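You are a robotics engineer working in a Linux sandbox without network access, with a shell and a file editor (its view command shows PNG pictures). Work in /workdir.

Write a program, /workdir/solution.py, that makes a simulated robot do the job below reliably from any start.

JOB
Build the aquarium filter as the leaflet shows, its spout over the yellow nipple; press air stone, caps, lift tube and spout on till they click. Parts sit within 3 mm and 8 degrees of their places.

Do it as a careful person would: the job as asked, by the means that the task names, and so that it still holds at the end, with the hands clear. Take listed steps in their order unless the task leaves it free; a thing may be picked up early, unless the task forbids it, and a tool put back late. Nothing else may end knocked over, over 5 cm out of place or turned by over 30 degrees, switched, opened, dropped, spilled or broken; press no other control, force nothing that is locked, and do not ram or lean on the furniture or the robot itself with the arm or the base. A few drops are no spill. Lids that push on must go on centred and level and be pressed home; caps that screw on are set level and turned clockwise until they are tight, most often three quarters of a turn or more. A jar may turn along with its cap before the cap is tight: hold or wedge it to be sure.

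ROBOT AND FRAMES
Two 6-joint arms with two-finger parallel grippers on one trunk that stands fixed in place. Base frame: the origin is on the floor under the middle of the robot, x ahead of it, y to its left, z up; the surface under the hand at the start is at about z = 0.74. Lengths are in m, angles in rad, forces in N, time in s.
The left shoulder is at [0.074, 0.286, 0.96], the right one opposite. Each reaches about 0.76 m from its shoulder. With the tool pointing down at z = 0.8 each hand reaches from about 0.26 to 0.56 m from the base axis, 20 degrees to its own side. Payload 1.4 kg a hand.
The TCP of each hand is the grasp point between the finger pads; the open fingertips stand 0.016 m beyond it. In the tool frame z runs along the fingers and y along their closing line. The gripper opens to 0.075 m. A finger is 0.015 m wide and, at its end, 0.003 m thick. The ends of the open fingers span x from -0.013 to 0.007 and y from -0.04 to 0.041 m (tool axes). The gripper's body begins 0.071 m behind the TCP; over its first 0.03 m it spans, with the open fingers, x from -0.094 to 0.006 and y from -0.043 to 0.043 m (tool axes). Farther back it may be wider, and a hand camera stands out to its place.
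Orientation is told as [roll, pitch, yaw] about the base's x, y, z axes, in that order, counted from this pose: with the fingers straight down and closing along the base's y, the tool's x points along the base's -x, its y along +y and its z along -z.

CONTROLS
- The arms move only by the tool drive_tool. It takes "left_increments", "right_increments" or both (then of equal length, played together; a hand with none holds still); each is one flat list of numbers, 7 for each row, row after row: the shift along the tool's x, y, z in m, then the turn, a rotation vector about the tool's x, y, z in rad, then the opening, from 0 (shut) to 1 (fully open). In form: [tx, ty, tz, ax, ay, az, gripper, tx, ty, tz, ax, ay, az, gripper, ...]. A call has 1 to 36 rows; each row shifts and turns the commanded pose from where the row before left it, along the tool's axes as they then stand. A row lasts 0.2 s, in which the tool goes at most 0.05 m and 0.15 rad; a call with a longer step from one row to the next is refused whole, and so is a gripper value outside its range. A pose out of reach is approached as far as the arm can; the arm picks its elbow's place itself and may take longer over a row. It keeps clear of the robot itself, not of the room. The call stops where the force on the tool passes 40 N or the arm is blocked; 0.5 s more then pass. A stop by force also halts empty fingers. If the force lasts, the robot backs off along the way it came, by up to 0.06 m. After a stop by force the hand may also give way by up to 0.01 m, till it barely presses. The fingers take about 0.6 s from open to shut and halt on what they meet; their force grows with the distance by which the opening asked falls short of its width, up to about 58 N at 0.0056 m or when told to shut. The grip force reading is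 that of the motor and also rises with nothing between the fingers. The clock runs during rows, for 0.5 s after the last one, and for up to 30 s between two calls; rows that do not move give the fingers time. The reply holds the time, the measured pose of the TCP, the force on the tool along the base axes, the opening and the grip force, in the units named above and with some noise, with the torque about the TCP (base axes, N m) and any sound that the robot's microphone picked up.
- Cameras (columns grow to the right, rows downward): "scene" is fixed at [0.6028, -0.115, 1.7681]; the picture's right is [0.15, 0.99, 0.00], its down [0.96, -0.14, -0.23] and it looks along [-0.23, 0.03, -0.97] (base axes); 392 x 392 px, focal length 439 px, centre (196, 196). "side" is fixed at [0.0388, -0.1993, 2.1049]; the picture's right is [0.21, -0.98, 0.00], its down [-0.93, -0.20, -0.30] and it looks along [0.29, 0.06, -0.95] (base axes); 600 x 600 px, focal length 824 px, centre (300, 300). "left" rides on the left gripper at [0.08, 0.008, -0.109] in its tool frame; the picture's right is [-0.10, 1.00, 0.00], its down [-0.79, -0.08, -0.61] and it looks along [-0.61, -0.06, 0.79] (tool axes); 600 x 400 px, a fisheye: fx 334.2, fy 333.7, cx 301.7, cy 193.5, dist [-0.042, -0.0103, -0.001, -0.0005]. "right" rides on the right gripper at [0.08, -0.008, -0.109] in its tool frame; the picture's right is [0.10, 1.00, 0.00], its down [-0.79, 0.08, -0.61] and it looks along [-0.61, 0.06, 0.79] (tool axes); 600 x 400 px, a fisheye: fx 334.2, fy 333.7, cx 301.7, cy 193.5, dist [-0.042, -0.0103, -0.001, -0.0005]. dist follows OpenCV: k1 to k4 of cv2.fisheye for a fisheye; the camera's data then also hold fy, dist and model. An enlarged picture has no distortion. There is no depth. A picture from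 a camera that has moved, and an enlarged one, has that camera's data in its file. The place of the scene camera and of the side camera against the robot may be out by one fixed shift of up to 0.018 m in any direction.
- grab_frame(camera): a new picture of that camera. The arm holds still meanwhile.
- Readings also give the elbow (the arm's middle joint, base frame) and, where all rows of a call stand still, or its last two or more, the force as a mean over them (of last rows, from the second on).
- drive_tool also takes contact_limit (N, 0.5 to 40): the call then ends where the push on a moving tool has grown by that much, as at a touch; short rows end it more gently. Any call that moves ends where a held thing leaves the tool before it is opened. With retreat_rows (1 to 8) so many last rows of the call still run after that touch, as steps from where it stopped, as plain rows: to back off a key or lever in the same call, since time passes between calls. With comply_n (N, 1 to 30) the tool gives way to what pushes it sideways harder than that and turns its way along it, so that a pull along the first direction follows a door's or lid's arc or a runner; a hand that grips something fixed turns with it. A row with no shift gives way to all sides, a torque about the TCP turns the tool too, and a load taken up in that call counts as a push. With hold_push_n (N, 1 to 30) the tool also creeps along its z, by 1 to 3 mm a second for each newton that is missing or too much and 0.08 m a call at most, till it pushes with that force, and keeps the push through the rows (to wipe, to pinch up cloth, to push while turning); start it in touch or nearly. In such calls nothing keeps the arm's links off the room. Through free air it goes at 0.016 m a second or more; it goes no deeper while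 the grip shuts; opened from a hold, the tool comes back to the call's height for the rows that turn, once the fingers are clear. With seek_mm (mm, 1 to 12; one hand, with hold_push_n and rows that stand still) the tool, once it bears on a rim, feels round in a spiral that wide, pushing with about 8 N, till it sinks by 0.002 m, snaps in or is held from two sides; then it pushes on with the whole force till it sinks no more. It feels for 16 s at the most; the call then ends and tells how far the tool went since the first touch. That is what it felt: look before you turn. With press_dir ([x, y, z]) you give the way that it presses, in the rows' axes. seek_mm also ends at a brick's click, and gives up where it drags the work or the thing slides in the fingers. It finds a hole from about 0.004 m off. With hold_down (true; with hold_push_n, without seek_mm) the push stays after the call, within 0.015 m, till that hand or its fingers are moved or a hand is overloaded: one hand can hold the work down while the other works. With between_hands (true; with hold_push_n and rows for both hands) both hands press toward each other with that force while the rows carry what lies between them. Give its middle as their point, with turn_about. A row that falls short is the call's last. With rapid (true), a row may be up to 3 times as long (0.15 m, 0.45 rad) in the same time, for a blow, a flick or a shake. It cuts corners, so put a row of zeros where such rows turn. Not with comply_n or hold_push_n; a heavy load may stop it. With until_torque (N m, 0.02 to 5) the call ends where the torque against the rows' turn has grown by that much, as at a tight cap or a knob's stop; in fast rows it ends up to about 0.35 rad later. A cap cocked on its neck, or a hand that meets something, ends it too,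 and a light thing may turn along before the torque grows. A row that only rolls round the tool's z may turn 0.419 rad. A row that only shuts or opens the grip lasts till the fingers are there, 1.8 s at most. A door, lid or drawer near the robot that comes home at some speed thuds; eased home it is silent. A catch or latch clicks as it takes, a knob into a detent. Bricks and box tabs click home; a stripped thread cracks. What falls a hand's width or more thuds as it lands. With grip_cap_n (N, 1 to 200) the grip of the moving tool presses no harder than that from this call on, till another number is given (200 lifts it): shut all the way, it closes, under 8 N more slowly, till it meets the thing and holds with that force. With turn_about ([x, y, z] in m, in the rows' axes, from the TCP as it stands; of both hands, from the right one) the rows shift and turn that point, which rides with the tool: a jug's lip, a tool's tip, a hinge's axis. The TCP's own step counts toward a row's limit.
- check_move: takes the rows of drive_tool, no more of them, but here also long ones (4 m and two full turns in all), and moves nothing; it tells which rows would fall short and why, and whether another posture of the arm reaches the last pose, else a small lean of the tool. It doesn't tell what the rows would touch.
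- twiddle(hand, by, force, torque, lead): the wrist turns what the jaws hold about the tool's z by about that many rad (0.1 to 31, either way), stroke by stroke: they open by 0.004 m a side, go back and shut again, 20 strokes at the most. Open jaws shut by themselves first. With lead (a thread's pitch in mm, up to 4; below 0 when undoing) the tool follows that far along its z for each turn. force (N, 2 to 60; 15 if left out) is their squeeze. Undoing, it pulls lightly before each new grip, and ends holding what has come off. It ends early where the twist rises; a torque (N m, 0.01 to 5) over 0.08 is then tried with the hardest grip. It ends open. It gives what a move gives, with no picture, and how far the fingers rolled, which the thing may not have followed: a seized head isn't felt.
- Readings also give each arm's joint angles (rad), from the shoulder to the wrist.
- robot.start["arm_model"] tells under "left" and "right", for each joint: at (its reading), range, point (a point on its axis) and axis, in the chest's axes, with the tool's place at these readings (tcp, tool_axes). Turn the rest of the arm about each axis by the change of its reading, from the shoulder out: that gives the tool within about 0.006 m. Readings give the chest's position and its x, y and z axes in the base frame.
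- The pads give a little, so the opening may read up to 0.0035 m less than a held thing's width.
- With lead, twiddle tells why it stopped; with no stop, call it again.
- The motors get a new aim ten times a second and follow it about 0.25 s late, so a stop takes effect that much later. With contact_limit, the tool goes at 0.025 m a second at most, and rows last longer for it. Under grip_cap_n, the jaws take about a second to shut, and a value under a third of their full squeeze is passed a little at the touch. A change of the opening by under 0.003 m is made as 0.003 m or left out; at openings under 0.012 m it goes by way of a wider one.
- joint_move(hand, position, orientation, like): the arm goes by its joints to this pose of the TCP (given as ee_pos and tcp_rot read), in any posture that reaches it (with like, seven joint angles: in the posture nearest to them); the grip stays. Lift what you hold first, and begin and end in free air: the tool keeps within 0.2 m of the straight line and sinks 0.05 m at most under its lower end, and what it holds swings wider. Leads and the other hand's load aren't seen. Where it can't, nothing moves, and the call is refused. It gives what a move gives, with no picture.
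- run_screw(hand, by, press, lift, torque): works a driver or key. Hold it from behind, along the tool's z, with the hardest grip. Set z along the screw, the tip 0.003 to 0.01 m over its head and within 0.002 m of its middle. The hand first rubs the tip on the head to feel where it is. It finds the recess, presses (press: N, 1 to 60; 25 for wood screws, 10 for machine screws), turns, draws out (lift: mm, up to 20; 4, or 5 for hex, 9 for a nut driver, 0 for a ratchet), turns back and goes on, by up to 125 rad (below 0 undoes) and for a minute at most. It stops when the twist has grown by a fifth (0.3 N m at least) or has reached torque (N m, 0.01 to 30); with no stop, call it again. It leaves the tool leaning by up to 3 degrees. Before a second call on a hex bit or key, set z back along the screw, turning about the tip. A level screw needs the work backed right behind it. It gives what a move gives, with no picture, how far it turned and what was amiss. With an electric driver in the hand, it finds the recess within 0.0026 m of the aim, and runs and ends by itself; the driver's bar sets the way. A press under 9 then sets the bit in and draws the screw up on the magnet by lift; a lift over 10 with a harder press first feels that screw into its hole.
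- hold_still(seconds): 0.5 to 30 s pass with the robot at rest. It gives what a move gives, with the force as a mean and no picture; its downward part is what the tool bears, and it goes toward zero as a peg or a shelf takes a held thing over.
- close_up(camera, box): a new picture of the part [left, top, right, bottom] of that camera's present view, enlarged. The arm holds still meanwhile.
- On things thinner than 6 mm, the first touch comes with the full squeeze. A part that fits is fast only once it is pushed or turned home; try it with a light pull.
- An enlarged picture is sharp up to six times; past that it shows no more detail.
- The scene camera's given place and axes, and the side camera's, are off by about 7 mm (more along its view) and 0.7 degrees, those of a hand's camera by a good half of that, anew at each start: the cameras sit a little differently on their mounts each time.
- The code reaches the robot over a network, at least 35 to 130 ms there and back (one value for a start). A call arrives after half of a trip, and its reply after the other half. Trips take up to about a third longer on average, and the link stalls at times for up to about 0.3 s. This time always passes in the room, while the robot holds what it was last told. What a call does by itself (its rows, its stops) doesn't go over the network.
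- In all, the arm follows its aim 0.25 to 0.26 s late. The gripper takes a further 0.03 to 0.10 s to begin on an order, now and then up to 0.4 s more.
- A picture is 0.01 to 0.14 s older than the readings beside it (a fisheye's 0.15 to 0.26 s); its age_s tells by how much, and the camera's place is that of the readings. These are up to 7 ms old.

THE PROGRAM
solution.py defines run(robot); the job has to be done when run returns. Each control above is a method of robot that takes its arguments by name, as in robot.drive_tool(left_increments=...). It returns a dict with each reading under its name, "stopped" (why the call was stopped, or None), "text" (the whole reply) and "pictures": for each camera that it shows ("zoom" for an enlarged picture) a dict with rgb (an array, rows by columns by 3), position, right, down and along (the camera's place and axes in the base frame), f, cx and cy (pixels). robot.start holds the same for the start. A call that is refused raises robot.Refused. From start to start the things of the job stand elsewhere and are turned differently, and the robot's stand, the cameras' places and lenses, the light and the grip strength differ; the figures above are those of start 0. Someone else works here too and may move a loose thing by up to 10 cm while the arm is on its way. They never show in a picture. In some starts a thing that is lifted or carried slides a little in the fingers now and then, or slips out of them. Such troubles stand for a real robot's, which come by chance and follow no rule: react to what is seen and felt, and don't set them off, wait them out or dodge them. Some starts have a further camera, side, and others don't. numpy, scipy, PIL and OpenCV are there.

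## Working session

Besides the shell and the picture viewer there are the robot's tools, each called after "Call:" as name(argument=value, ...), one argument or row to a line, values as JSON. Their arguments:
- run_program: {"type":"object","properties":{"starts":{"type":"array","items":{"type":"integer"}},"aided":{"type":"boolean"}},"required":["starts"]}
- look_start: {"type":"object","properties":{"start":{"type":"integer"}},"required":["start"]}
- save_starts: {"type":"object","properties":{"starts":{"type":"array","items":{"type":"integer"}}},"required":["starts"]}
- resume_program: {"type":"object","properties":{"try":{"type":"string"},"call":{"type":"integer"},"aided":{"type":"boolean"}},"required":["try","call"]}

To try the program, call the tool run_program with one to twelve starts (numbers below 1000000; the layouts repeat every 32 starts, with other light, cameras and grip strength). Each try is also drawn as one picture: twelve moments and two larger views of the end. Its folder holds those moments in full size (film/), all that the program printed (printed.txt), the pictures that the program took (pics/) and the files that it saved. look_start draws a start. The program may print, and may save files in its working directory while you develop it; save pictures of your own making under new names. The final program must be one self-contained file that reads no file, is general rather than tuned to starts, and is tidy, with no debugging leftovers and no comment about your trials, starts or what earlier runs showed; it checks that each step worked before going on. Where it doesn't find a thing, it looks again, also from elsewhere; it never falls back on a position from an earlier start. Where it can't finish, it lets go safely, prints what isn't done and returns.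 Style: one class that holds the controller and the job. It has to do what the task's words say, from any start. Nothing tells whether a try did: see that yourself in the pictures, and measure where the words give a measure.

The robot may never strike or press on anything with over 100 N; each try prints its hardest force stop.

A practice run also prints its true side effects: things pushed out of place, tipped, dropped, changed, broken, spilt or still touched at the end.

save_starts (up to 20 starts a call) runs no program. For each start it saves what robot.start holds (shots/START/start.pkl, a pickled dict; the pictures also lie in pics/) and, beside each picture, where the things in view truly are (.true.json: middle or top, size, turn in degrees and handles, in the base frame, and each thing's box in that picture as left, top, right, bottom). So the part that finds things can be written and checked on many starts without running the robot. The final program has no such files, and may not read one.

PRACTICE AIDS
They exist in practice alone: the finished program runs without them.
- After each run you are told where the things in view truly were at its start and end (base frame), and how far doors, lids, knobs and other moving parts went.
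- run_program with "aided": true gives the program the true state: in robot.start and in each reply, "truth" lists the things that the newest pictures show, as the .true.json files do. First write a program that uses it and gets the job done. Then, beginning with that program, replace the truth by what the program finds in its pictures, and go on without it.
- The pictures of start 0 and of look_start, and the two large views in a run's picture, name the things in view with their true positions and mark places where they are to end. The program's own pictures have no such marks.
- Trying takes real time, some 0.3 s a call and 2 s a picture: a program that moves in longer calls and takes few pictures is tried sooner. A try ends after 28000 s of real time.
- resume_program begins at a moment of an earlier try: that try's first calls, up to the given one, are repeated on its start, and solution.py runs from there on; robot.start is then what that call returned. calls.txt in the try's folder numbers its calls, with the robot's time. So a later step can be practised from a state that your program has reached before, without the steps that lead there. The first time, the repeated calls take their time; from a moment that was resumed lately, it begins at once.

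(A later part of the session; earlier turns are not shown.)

Call:
run_program(
  starts=[64,65],
)

```text
start 64: the program ran to its end; ended at 1664 s after 945 calls; force stops 0; side effects: none; picture: runs/019_start64/film.png
truly, at the start (base frame, m): green media cup middle [0.549, 0.071, 0.758], turned -92.0 degrees; ceramic filter ring middle [0.341, 0.164, 0.752], turned 55.0 degrees; green cup lid middle [0.599, 0.232, 0.747], turned -97.0 degrees; coarse black sponge middle [0.383, -0.101, 0.757], turned -92.0 degrees; fine blue sponge middle [0.465, 0.075, 0.752], turned -55.0 degrees; green media cup middle [0.36, -0.417, 0.758], turned -64.0 degrees; ceramic filter ring middle [0.593, -0.179, 0.752], turned -88.0 degrees; green cup lid middle [0.27, 0.076, 0.747], turned -74.0 degrees; coarse black sponge middle [0.315, -0.214, 0.757], turned 158.0 degrees; fine blue sponge middle [0.333, -0.306, 0.752], turned -83.0 degrees; black end cap middle [0.36, 0.028, 0.748], turned -26.0 degrees; black end cap middle [0.584, -0.241, 0.748], turned -56.0 degrees; blue air stone middle [0.405, -0.324, 0.747], turned 0.0 degrees; clear lift tube middle [0.49, -0.309, 0.755], turned -75.0 degrees; green outlet spout middle [0.575, -0.345, 0.755], turned 158.0 degrees; weighted filter base middle [0.48, -0.11, 0.81], turned -90.0 degrees
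truly, at the end (base frame, m): green media cup middle [0.398, -0.097, 0.78], turned -61.0 degrees; green cup lid middle [0.398, -0.096, 0.799], turned -88.0 degrees; coarse black sponge middle [0.398, -0.097, 0.823], turned -61.0 degrees; fine blue sponge middle [0.398, -0.097, 0.853], turned -61.0 degrees; green media cup middle [0.449, -0.205, 0.78], turned 15.0 degrees; green cup lid middle [0.449, -0.205, 0.799], turned -93.0 degrees; coarse black sponge middle [0.449, -0.206, 0.823], turned 174.0 degrees; fine blue sponge middle [0.449, -0.205, 0.853], turned -54.0 degrees; black end cap middle [0.398, -0.097, 0.876], turned -37.0 degrees; black end cap middle [0.449, -0.205, 0.876], turned -34.0 degrees; clear lift tube middle [0.424, -0.151, 0.835], turned -166.0 degrees; green outlet spout middle [0.426, -0.16, 0.916], turned 15.0 degrees; lavender soap middle [0.35, 0.405, 0.75], turned -86.0 degrees; red mailer right inner wall middle [0.411, 0.526, 0.741], turned to 0.0 degrees (shut 90.0, open 0.0); marigold seed box middle [0.45, 0.405, 0.749], turned -86.0 degrees; red mailer right outer wall middle [0.411, 0.595, 0.741], turned to -0.0 degrees (shut 90.0, open 0.0)
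truly, parts that move: red mailer right inner wall turns from 90 (shut) to 0 (open) degrees: 0 at the start, 0 to 0 on the way, 0 at the end; red mailer right outer wall turns from 90 (shut) to 0 (open) degrees: -0 at the start, -0 to -0 on the way, -0 at the end; red mailer right back ear turns from 90 (shut) to 0 (open) degrees: 0 at the start, 0 to 0 on the way, 0 at the end; red mailer right front ear turns from 90 (shut) to 0 (open) degrees: -0 at the start, -0 to -0 on the way, -0 at the end; red mailer right wall top turns from 90 (shut) to 0 (open) degrees: 0 at the start, 0 to 0 on the way, 0 at the end

start 65: the program ran to its end; ended at 1220 s after 814 calls; force stops 0; side effects: none; picture: runs/019_start65/film.png
truly, at the start (base frame, m): green media cup middle [0.584, 0.224, 0.758], turned -94.0 degrees; ceramic filter ring middle [0.696, 0.173, 0.752], turned 48.0 degrees; green cup lid middle [0.349, 0.078, 0.747], turned 125.0 degrees; coarse black sponge middle [0.581, 0.005, 0.757], turned 153.0 degrees; fine blue sponge middle [0.476, 0.161, 0.752], turned 42.0 degrees; green media cup middle [0.57, -0.433, 0.758], turned 65.0 degrees; ceramic filter ring middle [0.376, -0.213, 0.752], turned 8.0 degrees; green cup lid middle [0.377, -0.338, 0.747], turned 148.0 degrees; coarse black sponge middle [0.349, -0.434, 0.757], turned 124.0 degrees; fine blue sponge middle [0.493, -0.325, 0.752], turned -60.0 degrees; black end cap middle [0.402, -0.001, 0.748], turned -178.0 degrees; black end cap middle [0.299, -0.353, 0.748], turned 62.0 degrees; blue air stone middle [0.326, 0.168, 0.747], turned 6.0 degrees; clear lift tube middle [0.32, -0.089, 0.755], turned 109.0 degrees; green outlet spout middle [0.46, -0.434,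 0.755], turned -3.0 degrees; lavender soap middle [0.35, 0.405, 0.75], turned -86.0 degrees
truly, at the end (base frame, m): green media cup middle [0.48, -0.049, 0.78], turned -124.0 degrees; green cup lid middle [0.48, -0.05, 0.799], turned 99.0 degrees; coarse black sponge middle [0.479, -0.05, 0.823], turned 146.0 degrees; fine blue sponge middle [0.48, -0.049, 0.853], turned 29.0 degrees; green media cup middle [0.482, -0.169, 0.78], turned 56.0 degrees; green cup lid middle [0.481, -0.17, 0.799], turned 170.0 degrees; coarse black sponge middle [0.481, -0.17, 0.823], turned 171.0 degrees; fine blue sponge middle [0.482, -0.169, 0.853], turned 45.0 degrees; black end cap middle [0.48, -0.049, 0.876], turned 172.0 degrees; black end cap middle [0.481, -0.169, 0.876], turned 85.0 degrees; clear lift tube middle [0.481, -0.109, 0.835], turned -131.0 degrees; green outlet spout middle [0.471, -0.11, 0.915], turned -89.0 degrees; lavender soap middle [0.35, 0.405, 0.75], turned -86.0 degrees; marigold seed box middle [0.45, 0.405, 0.749], turned -86.0 degrees; red mailer right back ear middle [0.498, 0.605, 0.741], turned to 0.0 degrees (shut 90.0, open 0.0)
truly, parts that move: red mailer right front ear turns from 90 (shut) to 0 (open) degrees: -0 at the start, -0 to -0 on the way, -0 at the end; red mailer right inner wall turns from 90 (shut) to 0 (open) degrees: 0 at the start, 0 to 0 on the way, 0 at the end; red mailer right back ear turns from 90 (shut) to 0 (open) degrees: 0 at the start, 0 to 0 on the way, 0 at the end
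```

```bash
cd /workdir && grep -vE "settle|look " runs/019_start64/log.txt | cut -c1-220
```

```text
[2 p0 1s] STOCK () {'thorough': True}
[52 p32 111s] STOCK done; missing [] base[ 486. -123.    1.] blue sponge[ 338. -320.   -0.] black sponge[ 320. -227.   -0.] black sponge[ 389. -114.   -0.] cap[ 590. -255.    0.] blue sponge[472.  61.  -0.] spout[ 581. -
[52 p32 112s] CHECKPOINT air s0
[52 p32 112s] PLAN air stone 0 [ 424.1 -338.5    6.9] cost 4.8 right seat tilts [29.8 60.1] fall 0.0 w 14.0 0.3s
[59 p34 124s]   grasp air stone right w 13.1
[74 p39 164s]   lean 3 [-1.1  0.9 35.8] F [1.9 2.9 1.3] clicks 0
[75 p39 165s]   lean 7 [-1.7  0.3 35.2] F [0.7 2.3 6.7] clicks 0
[76 p39 167s]   lean 0 [-1.6  1.  35.1] F [-1.1 -1.8  1.4] clicks 0
[76 p39 167s]   lower air stone [ 0.  -0.5 45.2] -> [-1.6  1.  35.1] tilt [ 0.7 -0.9] over 0.1 True
[78 p39 171s]   lean 10 [-2.2  0.5 35.4] F [ 0.9  1.3 11.3] clicks 0
[79 p39 173s]   lean 16 [-2.8  0.1 35.4] F [-0.2 -3.2 15.6] clicks 0
[80 p39 175s]    TEXT drive_tool None ['heard: snap']
[80 p39 175s]   lean 21 [-2.1 -0.6 34.9] F [ 1.8 -1.9 20.2] clicks 1
[81 p39 178s]   lean 0 [-1.3  0.7 34. ] F [-0.8 -5.7  1.4] clicks 1
[84 p40 182s] INSPECT air stone 0 [-0.  -0.1 35.5] True
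[84 p40 182s] CHECKPOINT cup1
[84 p40 184s] PLAN cup 1 [556.1  56.9   0.3] cost 0.7 left seat tilts [54.2 54. ] fall 0.0 w 56.0 2.3s
[93 p42 202s]   grasp cup left w 55.4
[107 p45 231s]   lower cup [  0.3  60.9 140.4] -> [-0.2 60.2 21.9] tilt [-0.3 -0.4] over -0.1 True
[110 p46 235s] INSPECT cup 1 [ 0.5 59.5 21.7] True
[110 p46 235s] CHECKPOINT cup-1
[110 p46 239s] PLAN cup -1 [ 365.3 -430.9    0.2] cost 0.9 right seat tilts [52.5 52.7] fall 0.0 w 56.0 4.2s
[125 p48 260s]   grasp cup right w 55.3
[141 p51 293s]   lower cup [ -0.1 -59.8 142.2] -> [ -0.3 -60.6  22.2] tilt [0.1 0. ] over 0.2 True
[144 p52 297s] INSPECT cup -1 [  0.7 -60.1  21.3] True
[144 p52 297s] CHECKPOINT ring1
[144 p52 317s] PLAN ring 1 [348.1 151.1  -0.4] cost 1.8 right seat tilts [35.9 36.2] fall 0.036000000000000004 w 46.0 19.7s
[156 p54 342s]   grasp ring right w 45.0
[170 p57 373s]   lower ring [  0.1  61.  142.8] -> [-0.5 60.3 61.2] tilt [ 0.  -0.1] over 35.2 True
[173 p58 377s] INSPECT ring 1 [ 0.5 59.7 25.6] True
[173 p58 377s] CHECKPOINT ring-1
[173 p58 383s] PLAN ring -1 [ 599.4 -193.9    0.3] cost 2.0 right seat tilts [36.  36.1] fall 0.036000000000000004 w 46.0 5.6s
[181 p60 397s]   grasp ring right w 45.4
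[196 p63 424s]   lower ring [  0.3 -59.6 143. ] -> [ -0.6 -59.5  59.2] tilt [ 0.1 -0. ] over 33.2 True
[199 p64 429s] INSPECT ring -1 [  0.4 -59.9  25.8] True
[199 p64 429s] CHECKPOINT lid1
[199 p64 431s] PLAN lid 1 [606.7 219.2   0.3] cost 1.7 left seat tilts [30.1 30. ] fall 0.012 w 56.0 2.6s
[208 p66 447s]   grasp lid left w 55.1
[223 p69 482s]   lower lid [ -0.6  60.3 142. ] -> [ 0.9 60.  65.2] tilt [-0.1  0. ] over 13.2 True
[226 p70 488s] INSPECT lid 1 [-0.4 60.5 51.2] True
[226 p70 488s] CHECKPOINT lid-1
[226 p70 490s] PLAN lid -1 [276.2  62.4  -0.3] cost 1.5 right seat tilts [11.9 12.1] fall 0.016 w 56.0 2.6s
[238 p72 510s]   grasp lid right w 54.7
[253 p75 549s]   lower lid [  0.1 -59.  141.2] -> [ -0.1 -60.2  67.8] tilt [-0.2 -0.2] over 15.8 True
[256 p76 554s] INSPECT lid -1 [  0.1 -60.   50.6] True
[256 p76 555s] CHECKPOINT black1
[256 p76 555s] PLAN black sponge 1 [ 389.  -114.4   -0. ] cost 0.5 right seat tilts [24.2 24.2] fall 0.0 w 56.0 0.6s
[263 p78 565s]    TEXT drive_tool stopped in row 2 (right hand): the held thing left the tool; the commanded pose is now the measured one ['stopped in row 2 (right hand): the held thing left the tool; the commanded pose 
[265 p78 567s]   grasp black sponge right w 52.4
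[280 p81 613s]   lower black sponge [ -0.1  59.9 144.5] -> [ 0.3 59.5 65.2] tilt [-0.1 -0.1] over -0.8 True
[283 p82 621s] INSPECT black sponge 1 [-0.3 59.7 65.2] True
[283 p82 621s] CHECKPOINT black-1
[283 p82 621s] PLAN black sponge -1 [ 320.9 -227.3   -0.2] cost 0.5 right seat tilts [18.1 18. ] fall 0.0 w 56.0 0.3s
[291 p84 631s]    TEXT drive_tool stopped in row 1 (right hand): the held thing left the tool; the commanded pose is now the measured one ['stopped in row 1 (right hand): the held thing left the tool; the commanded pose 
[293 p84 633s]   grasp black sponge right w 52.0
[308 p87 682s]   lower black sponge [  0.6 -59.6 142.2] -> [  0.8 -59.4  67.1] tilt [-0.1 -0.2] over 1.1 True
[311 p88 689s] INSPECT black sponge -1 [ -0.7 -60.5  65.5] True
[311 p88 689s] CHECKPOINT blue1
[311 p88 690s] PLAN blue sponge 1 [471.9  60.9  -0.1] cost 1.0 left seat tilts [36.1 35.8] fall 0.004 w 56.0 1.2s
[323 p90 706s]    TEXT drive_tool stopped in row 3 (left hand): the held thing left the tool; the commanded pose is now the measured one ['stopped in row 3 (left hand): the held thing left the tool; the commanded pose is
[325 p90 709s]   grasp blue sponge left w 53.1
[338 p93 754s]   lower blue sponge [  0.3  59.4 142.7] -> [  1.1  59.7 105.6] tilt [-0.3  0.1] over 4.6 True
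[341 p94 764s] INSPECT blue sponge 1 [ -0.   60.2 100.7] True
[341 p94 764s] CHECKPOINT blue-1
[341 p94 764s] PLAN blue sponge -1 [ 338.3 -320.    -0.2] cost 1.0 right seat tilts [18. 18.] fall 0.004 w 56.0 0.7s
[344 p95 772s] PRINT Trying again: the blue sponge is not where it was.
[346 p95 774s] STOCK () {'thorough': 0}
[365 p113 788s] STOCK done; missing [] base[ 486. -123.    1.] cap[ 590. -255.    1.] spout[ 582. -382.   17.] lift tube[ 477. -253.   17.] cap[367.  14.   0.] blue sponge[ 326. -400.    0.]
[365 p113 789s] PLAN blue sponge -1 [ 325.5 -400.5    0.1] cost 0.9 right seat tilts [12.  12.1] fall 0.004 w 56.0 0.4s
[373 p115 801s]    TEXT drive_tool stopped in row 3 (right hand): the held thing left the tool; the commanded pose is now the measured one ['stopped in row 3 (right hand): the held thing left the tool; the commanded pose
[375 p115 803s]   grasp blue sponge right w 53.3
[388 p118 841s]   lower blue sponge [  0.3 -59.1 140.1] -> [  0.2 -59.7 102.4] tilt [-0.2 -0.1] over 1.4 True
[391 p119 849s] INSPECT blue sponge -1 [ -1.  -59.8 101. ] True
[391 p119 849s] CHECKPOINT cap1
[391 p119 849s] PLAN cap 1 [366.8  14.3  -0. ] cost 1.8 right seat tilts [23.9 24. ] fall 0.0 w 26.4 0.3s
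[399 p121 861s]   grasp cap right w 25.9
[417 p126 910s]   lower cap [  0.   59.7 141.9] -> [ -0.3  59.8 128.5] tilt [-0.1 -0.2] over 0.9 True
[419 p126 932s]   lean 10 [ -0.1  59.6 129.5] F [ 4.6  3.  10.5] clicks 0
[420 p126 943s]    TEXT drive_tool None ['heard: snap']
[420 p126 943s]   lean 16 [ -0.4  58.6 128.8] F [ 0.8  0.7 15.5] clicks 1
[421 p126 954s]   lean 0 [ -0.4  59.8 127.2] F [-2.6 -1.3  1.3] clicks 1
[424 p127 960s] INSPECT cap 1 [  0.5  60.1 126.6] True
[424 p127 960s] CHECKPOINT cap-1
[424 p127 960s] PLAN cap -1 [ 590.1 -255.1    0.5] cost 1.9 right seat tilts [24.  24.1] fall 0.0 w 26.4 0.5s
[429 p129 969s] PRINT Trying again: the cap is hemmed in.
[431 p129 970s] STOCK () {'thorough': 0}
[450 p147 985s] STOCK done; missing [] base[ 486. -123.    1.] cap[ 590. -255.    1.] spout[ 582. -382.   17.] lift tube[ 477. -253.   17.]
[450 p147 985s] PLAN cap -1 [ 590.  -255.     0.5] cost 1.9 right seat tilts [24. 24.] fall 0.0 w 26.4 0.4s
[460 p149 999s]   grasp cap right w 25.9
[476 p154 1043s]   lower cap [  0.5 -59.7 140.9] -> [  0.2 -59.8 128.6] tilt [-0.3 -0.2] over 1.0 True
[478 p154 1062s]   lean 10 [  0.2 -59.2 129.5] F [3.4 0.5 9.8] clicks 0
[479 p154 1071s]    TEXT drive_tool None ['heard: snap']
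[479 p154 1071s]   lean 16 [ -0.6 -59.3 128.8] F [ 1.   0.1 15.9] clicks 1
[480 p154 1080s]   lean 0 [ -0.3 -58.6 127.6] F [ 1.7 -0.1  0.9] clicks 1
[483 p155 1086s] INSPECT cap -1 [  0.2 -59.7 127. ] True
[483 p155 1086s] CHECKPOINT lift0
[483 p155 1087s] PLAN lift tube 0 [ 477.4 -253.2   17.3] cost 2.9 right seat tilts [ 1.6 90.1] fall 0.0 w 25.0 0.4s
[493 p157 1101s]   grasp lift tube right w 24.8
[512 p162 1171s]   lower lift tube [ 0.4  0.2 67. ] -> [ 1.2  1.4 22.5] tilt [-0.2 -0.4] over -0.0 True
[514 p162 1194s]   lean 10 [ 2.5 -0.4 22.9] F [-1.4 -2.6 10.8] clicks 0
[515 p162 1204s]   lean 14 [ 2.2 -0.7 23.4] F [ 0.3 -0.7 14.3] clicks 0
[516 p162 1214s]    TEXT drive_tool None ['heard: snap']
[516 p162 1214s]   lean 18 [ 1.9 -1.4 23.3] F [-1.2 -1.4 19.3] clicks 1
[517 p162 1230s]   lean 0 [ 1.9  1.1 20.9] F [-1.1 -0.5  2.3] clicks 1
[520 p163 1236s] INSPECT lift tube 0 [ 0.7 -0.6 23.7] True
[520 p163 1236s] CHECKPOINT spout0
[520 p163 1242s] PLAN spout 0 [ 581.8 -382.4   16.7] cost 5.4 right seat tilts [51.8 90.1] fall 0.0 w 20.8 6.0s
[528 p165 1258s]   grasp spout right w 20.2
[545 p170 1309s]   lower spout [ -0.   -0.5 169. ] -> [  2.1   0.2 155.3] tilt [ 1.2 -0. ] over 1.3 True
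[547 p170 1332s]   lean 8 [  1.3   0.4 154.7] F [-1.7 -2.  11. ] clicks 0
[548 p170 1344s]   lean 0 [  0.7   0.9 154.8] F [ 1.6 -1.9 -0.2] clicks 0
[551 p171 1365s] INSPECT spout 0 [  0.3   0.2 156.1] False
[564 p173 1509s] PRINT Trying again: the spout was missed.
[566 p173 1511s] STOCK () {'thorough': 0}
[615 p205 1603s] STOCK done; missing ['spout'] base[ 483. -122.    1.]
[620 p208 1636s] PRINT Trying again: the spout is not on the base.
[620 p208 1636s] STOCK () {'thorough': 0}
[669 p240 1712s] STOCK done; missing ['spout'] base[ 483. -122.    1.]
[674 p243 1760s] PRINT Trying again: the spout is not on the base.
[674 p243 1760s] STOCK () {'thorough': 0}
[723 p275 1865s] STOCK done; missing ['spout'] base[ 483. -122.    1.]
[728 p278 1906s] PRINT Trying again: the spout is not on the base.
[728 p278 1906s] STOCK () {'thorough': 0}
[777 p310 2008s] STOCK done; missing ['spout'] base[ 483. -122.    1.]
[782 p313 2052s] PRINT Trying again: the spout is not on the base.
[782 p313 2052s] STOCK () {'thorough': 0}
[831 p345 2166s] STOCK done; missing ['spout'] base[ 483. -122.    1.]
[836 p348 2205s] PRINT Trying again: the spout is not on the base.
[836 p348 2205s] STOCK () {'thorough': 0}
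[885 p380 2317s] STOCK done; missing ['spout'] base[ 483. -122.    1.]
[890 p383 2350s] PRINT Trying again: the spout is not on the base.
[890 p383 2350s] STOCK () {'thorough': 0}
[939 p415 2467s] STOCK done; missing ['spout'] base[ 483. -122.    1.]
[944 p418 2514s] PRINT Trying again: the spout is not on the base.
[945 p418 2518s] PRINT Not done: spout
[945 p418 2518s] END
```

View /workdir/runs/019_start64/film.png

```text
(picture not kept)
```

```bash
cd /workdir && sed -n '/CHECKPOINT spout0/,/^\[620/p' runs/019_start64/log.txt | cut -c1-250; echo; grep -vE "settle|look |CHECK|lean|left the tool|grasp" runs/019_start65/log.txt | cut -c1-160
```

```text
[520 p163 1236s] CHECKPOINT spout0
[520 p163 1242s] PLAN spout 0 [ 581.8 -382.4   16.7] cost 5.4 right seat tilts [51.8 90.1] fall 0.0 w 20.8 6.0s
[523 p164 1252s] look right [-0.2 -0.  -0.2] 
[524 p164 1253s]   settle tol 3.0 miss 1.2 in 1
[525 p165 1254s] look right [-0.   0.1 -0.3] spou:0.62/88%/2
[526 p165 1255s]   settle tol 2.0 miss 0.8 in 1
[527 p165 1256s]   settle tol 1.0 miss 0.9 in 1
[528 p165 1258s]   grasp spout right w 20.2
[530 p166 1261s] look right [-0.1  0.  -0. ] *spou:0.71/49%/2
[532 p167 1272s] look right [0.  0.4 0.6] *spou:0.70/49%/15 +cap:0.48/100%/1 +lid:0.46/31%/2
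[533 p167 1274s]   settle tol 1.5 miss 0.7 in 1
[534 p168 1275s] look right [-0.3  0.2 -0.2] *spou:0.72/49%/3 +cap:0.45/45%/3
[536 p169 1283s] look left [-0.  -0.1  0.3] +cap:0.39/96%/1 *spou:0.67/76%/2 +lid:0.26/39%/6
[537 p170 1285s] look left [-0.1 -0.2 -0. ] +cap:0.30/96%/1 *spou:0.70/71%/1
[543 p170 1293s]   settle tol 0.5 miss 0.7 in 6
[545 p170 1309s]   lower spout [ -0.   -0.5 169. ] -> [  2.1   0.2 155.3] tilt [ 1.2 -0. ] over 1.3 True
[547 p170 1332s]   lean 8 [  1.3   0.4 154.7] F [-1.7 -2.  11. ] clicks 0
[548 p170 1344s]   lean 0 [  0.7   0.9 154.8] F [ 1.6 -1.9 -0.2] clicks 0
[551 p171 1365s] look right [ 0.7 -0.8 -0.4] base:0.54/30%/7 +lift:0.67/75%/369 +cap:0.46/100%/1 +lid:0.39/32%/5
[551 p171 1365s] INSPECT spout 0 [  0.3   0.2 156.1] False
[554 p172 1500s] look right [-0.2  0.4  0.1] +blac:0.00/51%/0 +cap:0.00/52%/0 +blue:0.00/62%/0 +spou:0.03/100%/9 +lift:0.05/37%/5 +cap:0.00/90%/0 +lid:0.00/40%/0 +cup:0.01/31%/1 +blue:0.00/32%/0
[557 p172 1503s]   settle tol 3.0 miss 3.0 in 3
[558 p173 1504s] look right [0. 0. 0.] +spou:0.02/100%/5 +cap:0.00/36%/0
[560 p173 1506s]   settle tol 2.0 miss 1.9 in 2
[563 p173 1508s]   settle tol 1.0 miss 0.9 in 3
[564 p173 1509s] PRINT Trying again: the spout was missed.
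[566 p173 1511s] STOCK () {'thorough': 0}
[615 p205 1603s] STOCK done; missing ['spout'] base[ 483. -122.    1.]
[616 p206 1610s] look right [0. 0. 0.] +cup:0.10/39%/1
[618 p207 1614s] look right [0. 0. 0.] +blac:0.12/64%/5 +blac:0.00/62%/0 +cap:0.08/67%/7 +blue:0.03/86%/0 +lift:0.02/80%/0 +cap:0.12/92%/23 +lid:0.00/36%/0 +cup:0.14/62%/2 +lid:0.14/34%/7 +cup:0.08/55%/19 +blue:0.04/78%/4 +spou:0.21/100%/349
[620 p208 1636s] look right [0. 0. 0.] +blac:0.01/38%/1 +cap:0.00/100%/0 +blue:0.00/41%/0 +blue:0.02/88%/1 +spou:0.05/100%/275

[2 p0 1s] STOCK () {'thorough': True}
[54 p34 109s] STOCK done; missing [] base[ 467. -115.    1.] black sponge[ 335. -439.    0.] spout[ 437. -419.   16.] cap[ 284. -358.    0.] blue sponge[ 480. -
[54 p34 111s] PLAN air stone 0 [328.7 165.5   6.8] cost 4.5 right seat tilts [23.7 65.9] fall 0.0 w 14.0 1.1s
[77 p41 164s]   lower air stone [ 0.3 -0.2 45.8] -> [-1.   0.2 36.2] tilt [ 0.2 -0.2] over 1.2 True
[81 p41 173s]    TEXT drive_tool None ['heard: snap']
[85 p42 180s] INSPECT air stone 0 [ 0.3 -0.1 33.7] True
[85 p42 181s] PLAN cup 1 [574.  218.9   0.1] cost 0.6 left seat tilts [53.9 53.9] fall 0.0 w 56.0 1.0s
[117 p47 255s]   lower cup [  0.5  60.6 142.4] -> [-3.2 62.7 24.3] tilt [ 0.8 -0.7] over 2.3 True
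[120 p48 259s] INSPECT cup 1 [-0.5 60.6 21.5] True
[120 p48 263s] PLAN cup -1 [ 555.6 -440.8    0.2] cost 0.9 right seat tilts [54.1 54. ] fall 0.0 w 56.0 3.7s
[123 p49 273s] PRINT Trying again: the cup is not where it was.
[125 p49 275s] STOCK () {'thorough': 0}
[146 p69 293s] STOCK done; missing [] base[ 468. -115.    1.] black sponge[ 334. -440.    0.] spout[ 436. -419.   16.] cap[ 284. -358.    0.] blue sponge[ 479. 
[146 p69 295s] PLAN cup -1 [ 636.8 -425.8    0.2] cost 0.8 right seat tilts [53.7 54. ] fall 0.0 w 56.0 1.4s
[174 p74 351s]   lower cup [ -0.5 -59.1 140.8] -> [  0.2 -59.4  22. ] tilt [-0.1 -0.2] over -0.0 True
[177 p75 355s] INSPECT cup -1 [  0.2 -60.   22.1] True
[177 p75 363s] PLAN ring 1 [685.6 166.1   0. ] cost 2.0 left seat tilts [52.4 52.3] fall 0.036000000000000004 w 46.0 7.7s
[204 p80 428s]   lower ring [ -0.8  59.7 141.2] -> [-0.5 60.2 59.2] tilt [ 0.4 -0.3] over 33.2 True
[209 p82 437s] INSPECT ring 1 [ 0.5 59.9 25.7] True
[209 p82 458s] PLAN ring -1 [ 362.5 -218.3    0.1] cost 1.7 right seat tilts [11.9 11.9] fall 0.036000000000000004 w 46.0 21.0s
[235 p87 521s]   lower ring [ -0.7 -59.4 139.7] -> [ -1.2 -59.9  59.8] tilt [ 0.  -0.2] over 33.8 True
[242 p90 538s] INSPECT ring -1 [  0. -60.  26.] True
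[242 p90 544s] PLAN lid 1 [337.6  72.8   0.1] cost 1.5 right seat tilts [18. 18.] fall 0.016 w 56.0 5.2s
[265 p95 595s]   lower lid [ -0.4  60.3 141.8] -> [-0.4 59.6 66.6] tilt [ 0.  -0.3] over 14.6 True
[268 p96 600s] INSPECT lid 1 [ 0.3 59.8 52. ] True
[268 p96 603s] PLAN lid -1 [ 362.9 -343.2    0.2] cost 1.4 right seat tilts [11.9 12. ] fall 0.016 w 56.0 3.4s
[288 p101 643s]   lower lid [  0.5 -59.7 142.5] -> [ -0.3 -60.5  65.8] tilt [ 0.  -0.1] over 13.8 True
[291 p102 647s] INSPECT lid -1 [  0.5 -59.9  50.9] True
[291 p102 648s] PLAN black sponge 1 [569.8  -1.4  -0. ] cost 0.8 left seat tilts [53.9 53.9] fall 0.004 w 56.0 1.0s
[313 p107 698s]   lower black sponge [  0.2  61.1 141.3] -> [ 0.2 60.3 67.7] tilt [ 0.2 -0.4] over 1.7 True
[316 p108 704s] INSPECT black sponge 1 [-0.2 60.4 65.3] True
[316 p108 704s] PLAN black sponge -1 [ 334.1 -439.3    0. ] cost 0.5 right seat tilts [11.9 12. ] fall 0.0 w 56.0 0.3s
[342 p113 762s]   lower black sponge [  0.7 -59.9 140.4] -> [  1.4 -59.5  64.2] tilt [ 0.1 -0.1] over -1.8 True
[345 p114 775s] INSPECT black sponge -1 [ -0.3 -60.3  65.9] True
[345 p114 776s] PLAN blue sponge 1 [465.5 155.5  -0.1] cost 1.0 left seat tilts [35.9 35.9] fall 0.004 w 56.0 1.6s
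[375 p119 844s]   lower blue sponge [  0.8  60.1 140.9] -> [  0.6  60.  104. ] tilt [ 0.1 -0.2] over 3.0 True
[378 p120 852s] INSPECT blue sponge 1 [ -0.3  60.4 100.5] True
[378 p120 853s] PLAN blue sponge -1 [ 479.1 -331.6   -0.1] cost 0.9 right seat tilts [11.9 12. ] fall 0.004 w 56.0 0.8s
[431 p125 963s]   lower blue sponge [  0.1 -60.8 142. ] -> [ -1.6 -58.9 115.3] tilt [-0.3 -0.4] over 14.3 False
[452 p129 1041s]   lower blue sponge [ -0.2 -60.2 141.5] -> [  0.6 -58.5 113.3] tilt [-0.5 -0.3] over 12.3 False
[474 p133 1108s]   lower blue sponge [ 40.4 -49.   99.3] -> [ 40.4 -49.   99.3] tilt [-11.5  -3.5] over -1.7 True
[482 p136 1123s] PRINT Trying again: the blue sponge is not on the base.
[484 p136 1124s] STOCK () {'thorough': 0}
[505 p156 1140s] STOCK done; missing [] base[ 468. -115.    1.] spout[ 436. -419.   16.] cap[ 284. -358.    0.] cap[390.  -6.   0.] lift tube[ 330. -163.   17.]
[505 p156 1141s] PLAN blue sponge -1 [599.8 -75.7  -0.1] cost 2.8 right seat tilts [30.1 30. ] fall 0.0 w 56.0 0.8s
[524 p159 1166s] PRINT Trying again: the blue sponge is not seen in the hand.
[531 p161 1176s] PRINT Trying again: the blue sponge is not where it was.
[533 p161 1178s] STOCK () {'thorough': 0}
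[554 p181 1195s] STOCK done; missing [] base[ 468. -115.    1.] spout[ 436. -419.   16.] cap[ 284. -358.    0.] cap[390.  -6.   0.] lift tube[ 330. -163.   17.]
[554 p181 1196s] PLAN blue sponge -1 [599.9 -75.3  -0.1] cost 2.8 right seat tilts [30. 30.] fall 0.0 w 56.0 0.8s
[578 p186 1248s]   lower blue sponge [ -0.  -60.7 142.9] -> [  1.2 -60.   98.7] tilt [-0.  -0.3] over -2.3 True
[581 p187 1251s] INSPECT blue sponge -1 [  0.3 -60.  100.5] True
[581 p187 1252s] PLAN cap 1 [389.6  -6.2   0.2] cost 1.7 right seat tilts [18.  18.1] fall 0.0 w 26.4 0.3s
[597 p192 1277s] PRINT Trying again: the cap is not seen in the hand.
[605 p194 1294s] STOCK () {'thorough': 0}
[626 p214 1310s] STOCK done; missing [] base[ 468. -115.    1.] spout[ 436. -419.   16.] cap[ 284. -358.    0.] cap[368.  33.   0.] lift tube[ 330. -163.   17.]
[626 p214 1311s] PLAN cap 1 [368.4  32.5   0.1] cost 1.7 right seat tilts [18.  18.2] fall 0.0 w 26.4 0.3s
[658 p221 1375s]   lower cap [ -0.1  60.6 141.3] -> [  0.   59.7 127.8] tilt [-0.1 -0.2] over 0.2 True
[661 p221 1393s]    TEXT drive_tool None ['heard: snap']
[665 p222 1404s] INSPECT cap 1 [  0.2  60.  127.3] True
[665 p222 1404s] PLAN cap -1 [ 283.9 -358.1    0.2] cost 1.6 right seat tilts [6.  6.1] fall 0.0 w 26.4 0.5s
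[693 p229 1468s]   lower cap [ -0.1 -60.  141.2] -> [  0.2 -59.7 128.3] tilt [-0.3 -0.2] over 0.7 True
[696 p229 1496s]    TEXT drive_tool None ['heard: snap']
[700 p230 1515s] INSPECT cap -1 [  0.6 -59.5 126.7] True
[700 p230 1516s] PLAN lift tube 0 [ 330.2 -162.9   17.2] cost 2.1 right seat tilts [31.8 60.2] fall 0.0 w 25.0 0.6s
[713 p233 1541s] PRINT Trying again: row 19 steps farther than a row can; nothing moved.
[720 p235 1553s] STOCK () {'thorough': 0}
[741 p255 1572s] STOCK done; missing [] base[ 468. -115.    1.] spout[ 437. -419.   16.] lift tube[ 389. -167.   17.]
[741 p255 1572s] PLAN lift tube 0 [ 388.8 -167.5   17.2] cost 2.0 right seat tilts [31.6 60.2] fall 0.0 w 25.0 0.4s
[769 p262 1641s]   lower lift tube [-0.5 -0.  65.6] -> [ 0.6  1.1 22.4] tilt [-0.3 -0.3] over -0.1 True
[774 p262 1676s]    TEXT drive_tool None ['heard: snap']
[778 p263 1691s] INSPECT lift tube 0 [-0.1 -0.2 21.4] True
[778 p263 1691s] PLAN spout 0 [ 436.6 -418.5   15.9] cost 5.1 right seat tilts [25.7 66.2] fall 0.0 w 52.0 0.1s
[804 p270 1786s]   lower spout [  0.3   0.1 170.8] -> [  0.1  -1.5 155.4] tilt [-1.6  1.4] over 1.4 True
[807 p270 1823s]    TEXT drive_tool None ['heard: snap']
[811 p271 1843s] INSPECT spout 0 [ -0.   -0.1 154.2] True
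[813 p271 1848s] PRINT The filter is built.
[813 p271 1848s] END
```

```bash
cd /workdir && awk -F'[[ ]' '$2>=379 && $2<=484' runs/019_start65/log.txt | sed 's/the commanded pose.*//; s/TEXT drive_tool stopped in//' | cut -c1-200
```

```text
[381 p121 860s] look right [0.2 0.2 0. ] 
[388 p121 866s]   settle tol 3.0 miss 4.7 in 7
[389 p122 868s] look right [-0.1 -0.2 -0.4] blue:0.97/100%/0
[401 p122 877s]   settle tol 2.0 miss 4.6 in 12
[414 p122 886s]   settle tol 1.0 miss 5.0 in 13
[415 p122 887s]     row 2 (right hand): the held thing left the tool; 
[417 p122 889s]   grasp blue sponge right w 52.4
[419 p123 893s] look right [-0.2  0.4 -0.1] *blue:0.66/81%/9
[421 p124 898s] look right [0.1 0.3 0. ] base:0.44/40%/4 *blue:0.60/76%/4 +lid:0.42/39%/1 +lid:0.17/41%/4
[422 p124 900s]   settle tol 1.5 miss 0.9 in 1
[423 p125 901s] look right [-0.1 -0.1 -0.1] *blue:0.63/75%/1
[424 p125 903s]   settle tol 1.0 miss 1.0 in 1
[429 p125 943s]   lean 3 [ -1.4 -58.8 115.5] F [-0.2  0.4  4. ] clicks 0
[430 p125 954s]   lean 7 [ -1.7 -58.  115.1] F [0.7 1.5 6. ] clicks 0
[431 p125 963s]   lean 0 [ -1.6 -58.9 115.3] F [-1.5 -0.1 -0.6] clicks 0
[431 p125 963s]   lower blue sponge [  0.1 -60.8 142. ] -> [ -1.6 -58.9 115.3] tilt [-0.3 -0.4] over 14.3 False
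[433 p126 969s] look right [ 0.1 -0.3 -0. ] base:0.57/43%/2 *blue:0.09/76%/36 +lid:0.45/41%/4 +lid:0.17/40%/7
[436 p126 974s]   settle tol 1.5 miss 1.5 in 3
[437 p127 975s] look right [ 0.  -0.1 -0.1] *blue:0.06/74%/50
[439 p128 984s] look left [-0.   0.   0.1] base:0.64/38%/1 *blue:0.27/76%/604 +lid:0.36/33%/5 +lid:0.35/34%/6
[440 p129 986s] look left [-0.1  0.2 -0.2] *blue:0.07/80%/3130
[444 p129 993s]   settle tol 0.5 miss 0.4 in 4
[450 p129 1024s]   lean 3 [  0.7 -58.6 113. ] F [1.2 0.6 5. ] clicks 0
[451 p129 1033s]   lean 7 [  0.6 -58.4 112.9] F [-2.2 -0.3  6.5] clicks 0
[452 p129 1041s]   lean 0 [  0.6 -58.5 113.3] F [2.4 1.  2.5] clicks 0
[452 p129 1041s]   lower blue sponge [ -0.2 -60.2 141.5] -> [  0.6 -58.5 113.3] tilt [-0.5 -0.3] over 12.3 False
[453 p129 1047s]     row 4 (right hand): the held thing left the tool; 
[456 p130 1051s] look right [0.3 0.2 0.3] base:0.64/43%/2 *blue:0.46/76%/0 +lid:0.33/41%/1 +lid:0.16/41%/5
[457 p130 1054s]   settle tol 1.5 miss 0.8 in 1
[458 p131 1056s] look right [ 0.2 -0.  -0.3] +blac:0.20/56%/1404 *blue:0.32/71%/12
[460 p132 1061s] look left [ 0.1 -0.1  0.2] base:0.67/52%/6 *blue:0.27/66%/12 +lid:0.58/34%/29
[461 p133 1063s] look left [-0.1  0.  -0.3] *blue:0.20/64%/202
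[474 p133 1107s]   settle tol 0.5 miss 47.5 in 13
[474 p133 1108s]   lower blue sponge [ 40.4 -49.   99.3] -> [ 40.4 -49.   99.3] tilt [-11.5  -3.5] over -1.7 True
[477 p134 1112s] look right [-0.1  0.8 -1. ] base:0.69/41%/3 +blue:0.10/66%/3097 +lid:0.46/41%/3146
[480 p135 1119s] look right [ 0.1 -0.3  0.2] base:0.59/45%/8 +blue:0.08/92%/500 +lid:0.43/32%/2
[482 p136 1122s] look right [0.2 0.1 0.3] base:0.47/48%/9 +blue:0.08/93%/106 +lid:0.39/33%/3
[482 p136 1123s] PRINT Trying again: the blue sponge is not on the base.
[484 p136 1124s] STOCK () {'thorough': 0}
```

```bash
cd /workdir && cat dev/mont.py && cat > dev/v.py <<'EOF'
import sys,cv2,glob,numpy as np
run=glob.glob('/workdir/runs/%s*'%sys.argv[1])[-1];ims=[]
H=int(sys.argv[2])
for n in sys.argv[3:]:
    f=glob.glob('%s/[vm]%03d*.jpg'%(run,int(n)))[0];im=cv2.imread(f);im=cv2.resize(im,(im.shape[1]*H//im.shape[0],H),interpolation=cv2.INTER_AREA);cv2.putText(im,n,(4,18),0,.6,(255,0,255),2);ims.append(im)
rows=[[]]
for im in ims:
    if sum(i.shape[1] for i in rows[-1])+im.shape[1]>1500: rows.append([])
    rows[-1].append(im)
W=max(sum(i.shape[1] for i in r) for r in rows)
cv2.imwrite('/workdir/pics/v.jpg',np.vstack([np.pad(np.hstack(r),((0,0),(0,W-sum(i.shape[1] for i in r)),(0,0))) for r in rows]))
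EOF
python3 dev/v.py 019_start65 300 122 123 125 126 128 130 131 132 159 192
```

```text
import sys,cv2,numpy as np
def mont(files,out,cols=3,scale=1.0,label=True):
    ims=[]
    for f in files:
        im=cv2.imread(f) if isinstance(f,str) else f
        if scale!=1: im=cv2.resize(im,None,fx=scale,fy=scale,interpolation=cv2.INTER_AREA if scale<1 else cv2.INTER_CUBIC)
        if label and isinstance(f,str): cv2.putText(im,f[-28:],(3,12),0,0.4,(0,255,255),1)
        ims.append(im)
    h=max(i.shape[0] for i in ims);w=max(i.shape[1] for i in ims)
    rows=(len(ims)+cols-1)//cols
    M=np.zeros((rows*h,cols*w,3),np.uint8)
    for k,i in enumerate(ims):
        M[k//cols*h:k//cols*h+i.shape[0],k%cols*w:k%cols*w+i.shape[1]]=i
    cv2.imwrite(out,M)
if __name__=='__main__':
    mont(sys.argv[4:],sys.argv[1],int(sys.argv[2]),float(sys.argv[3]))
```

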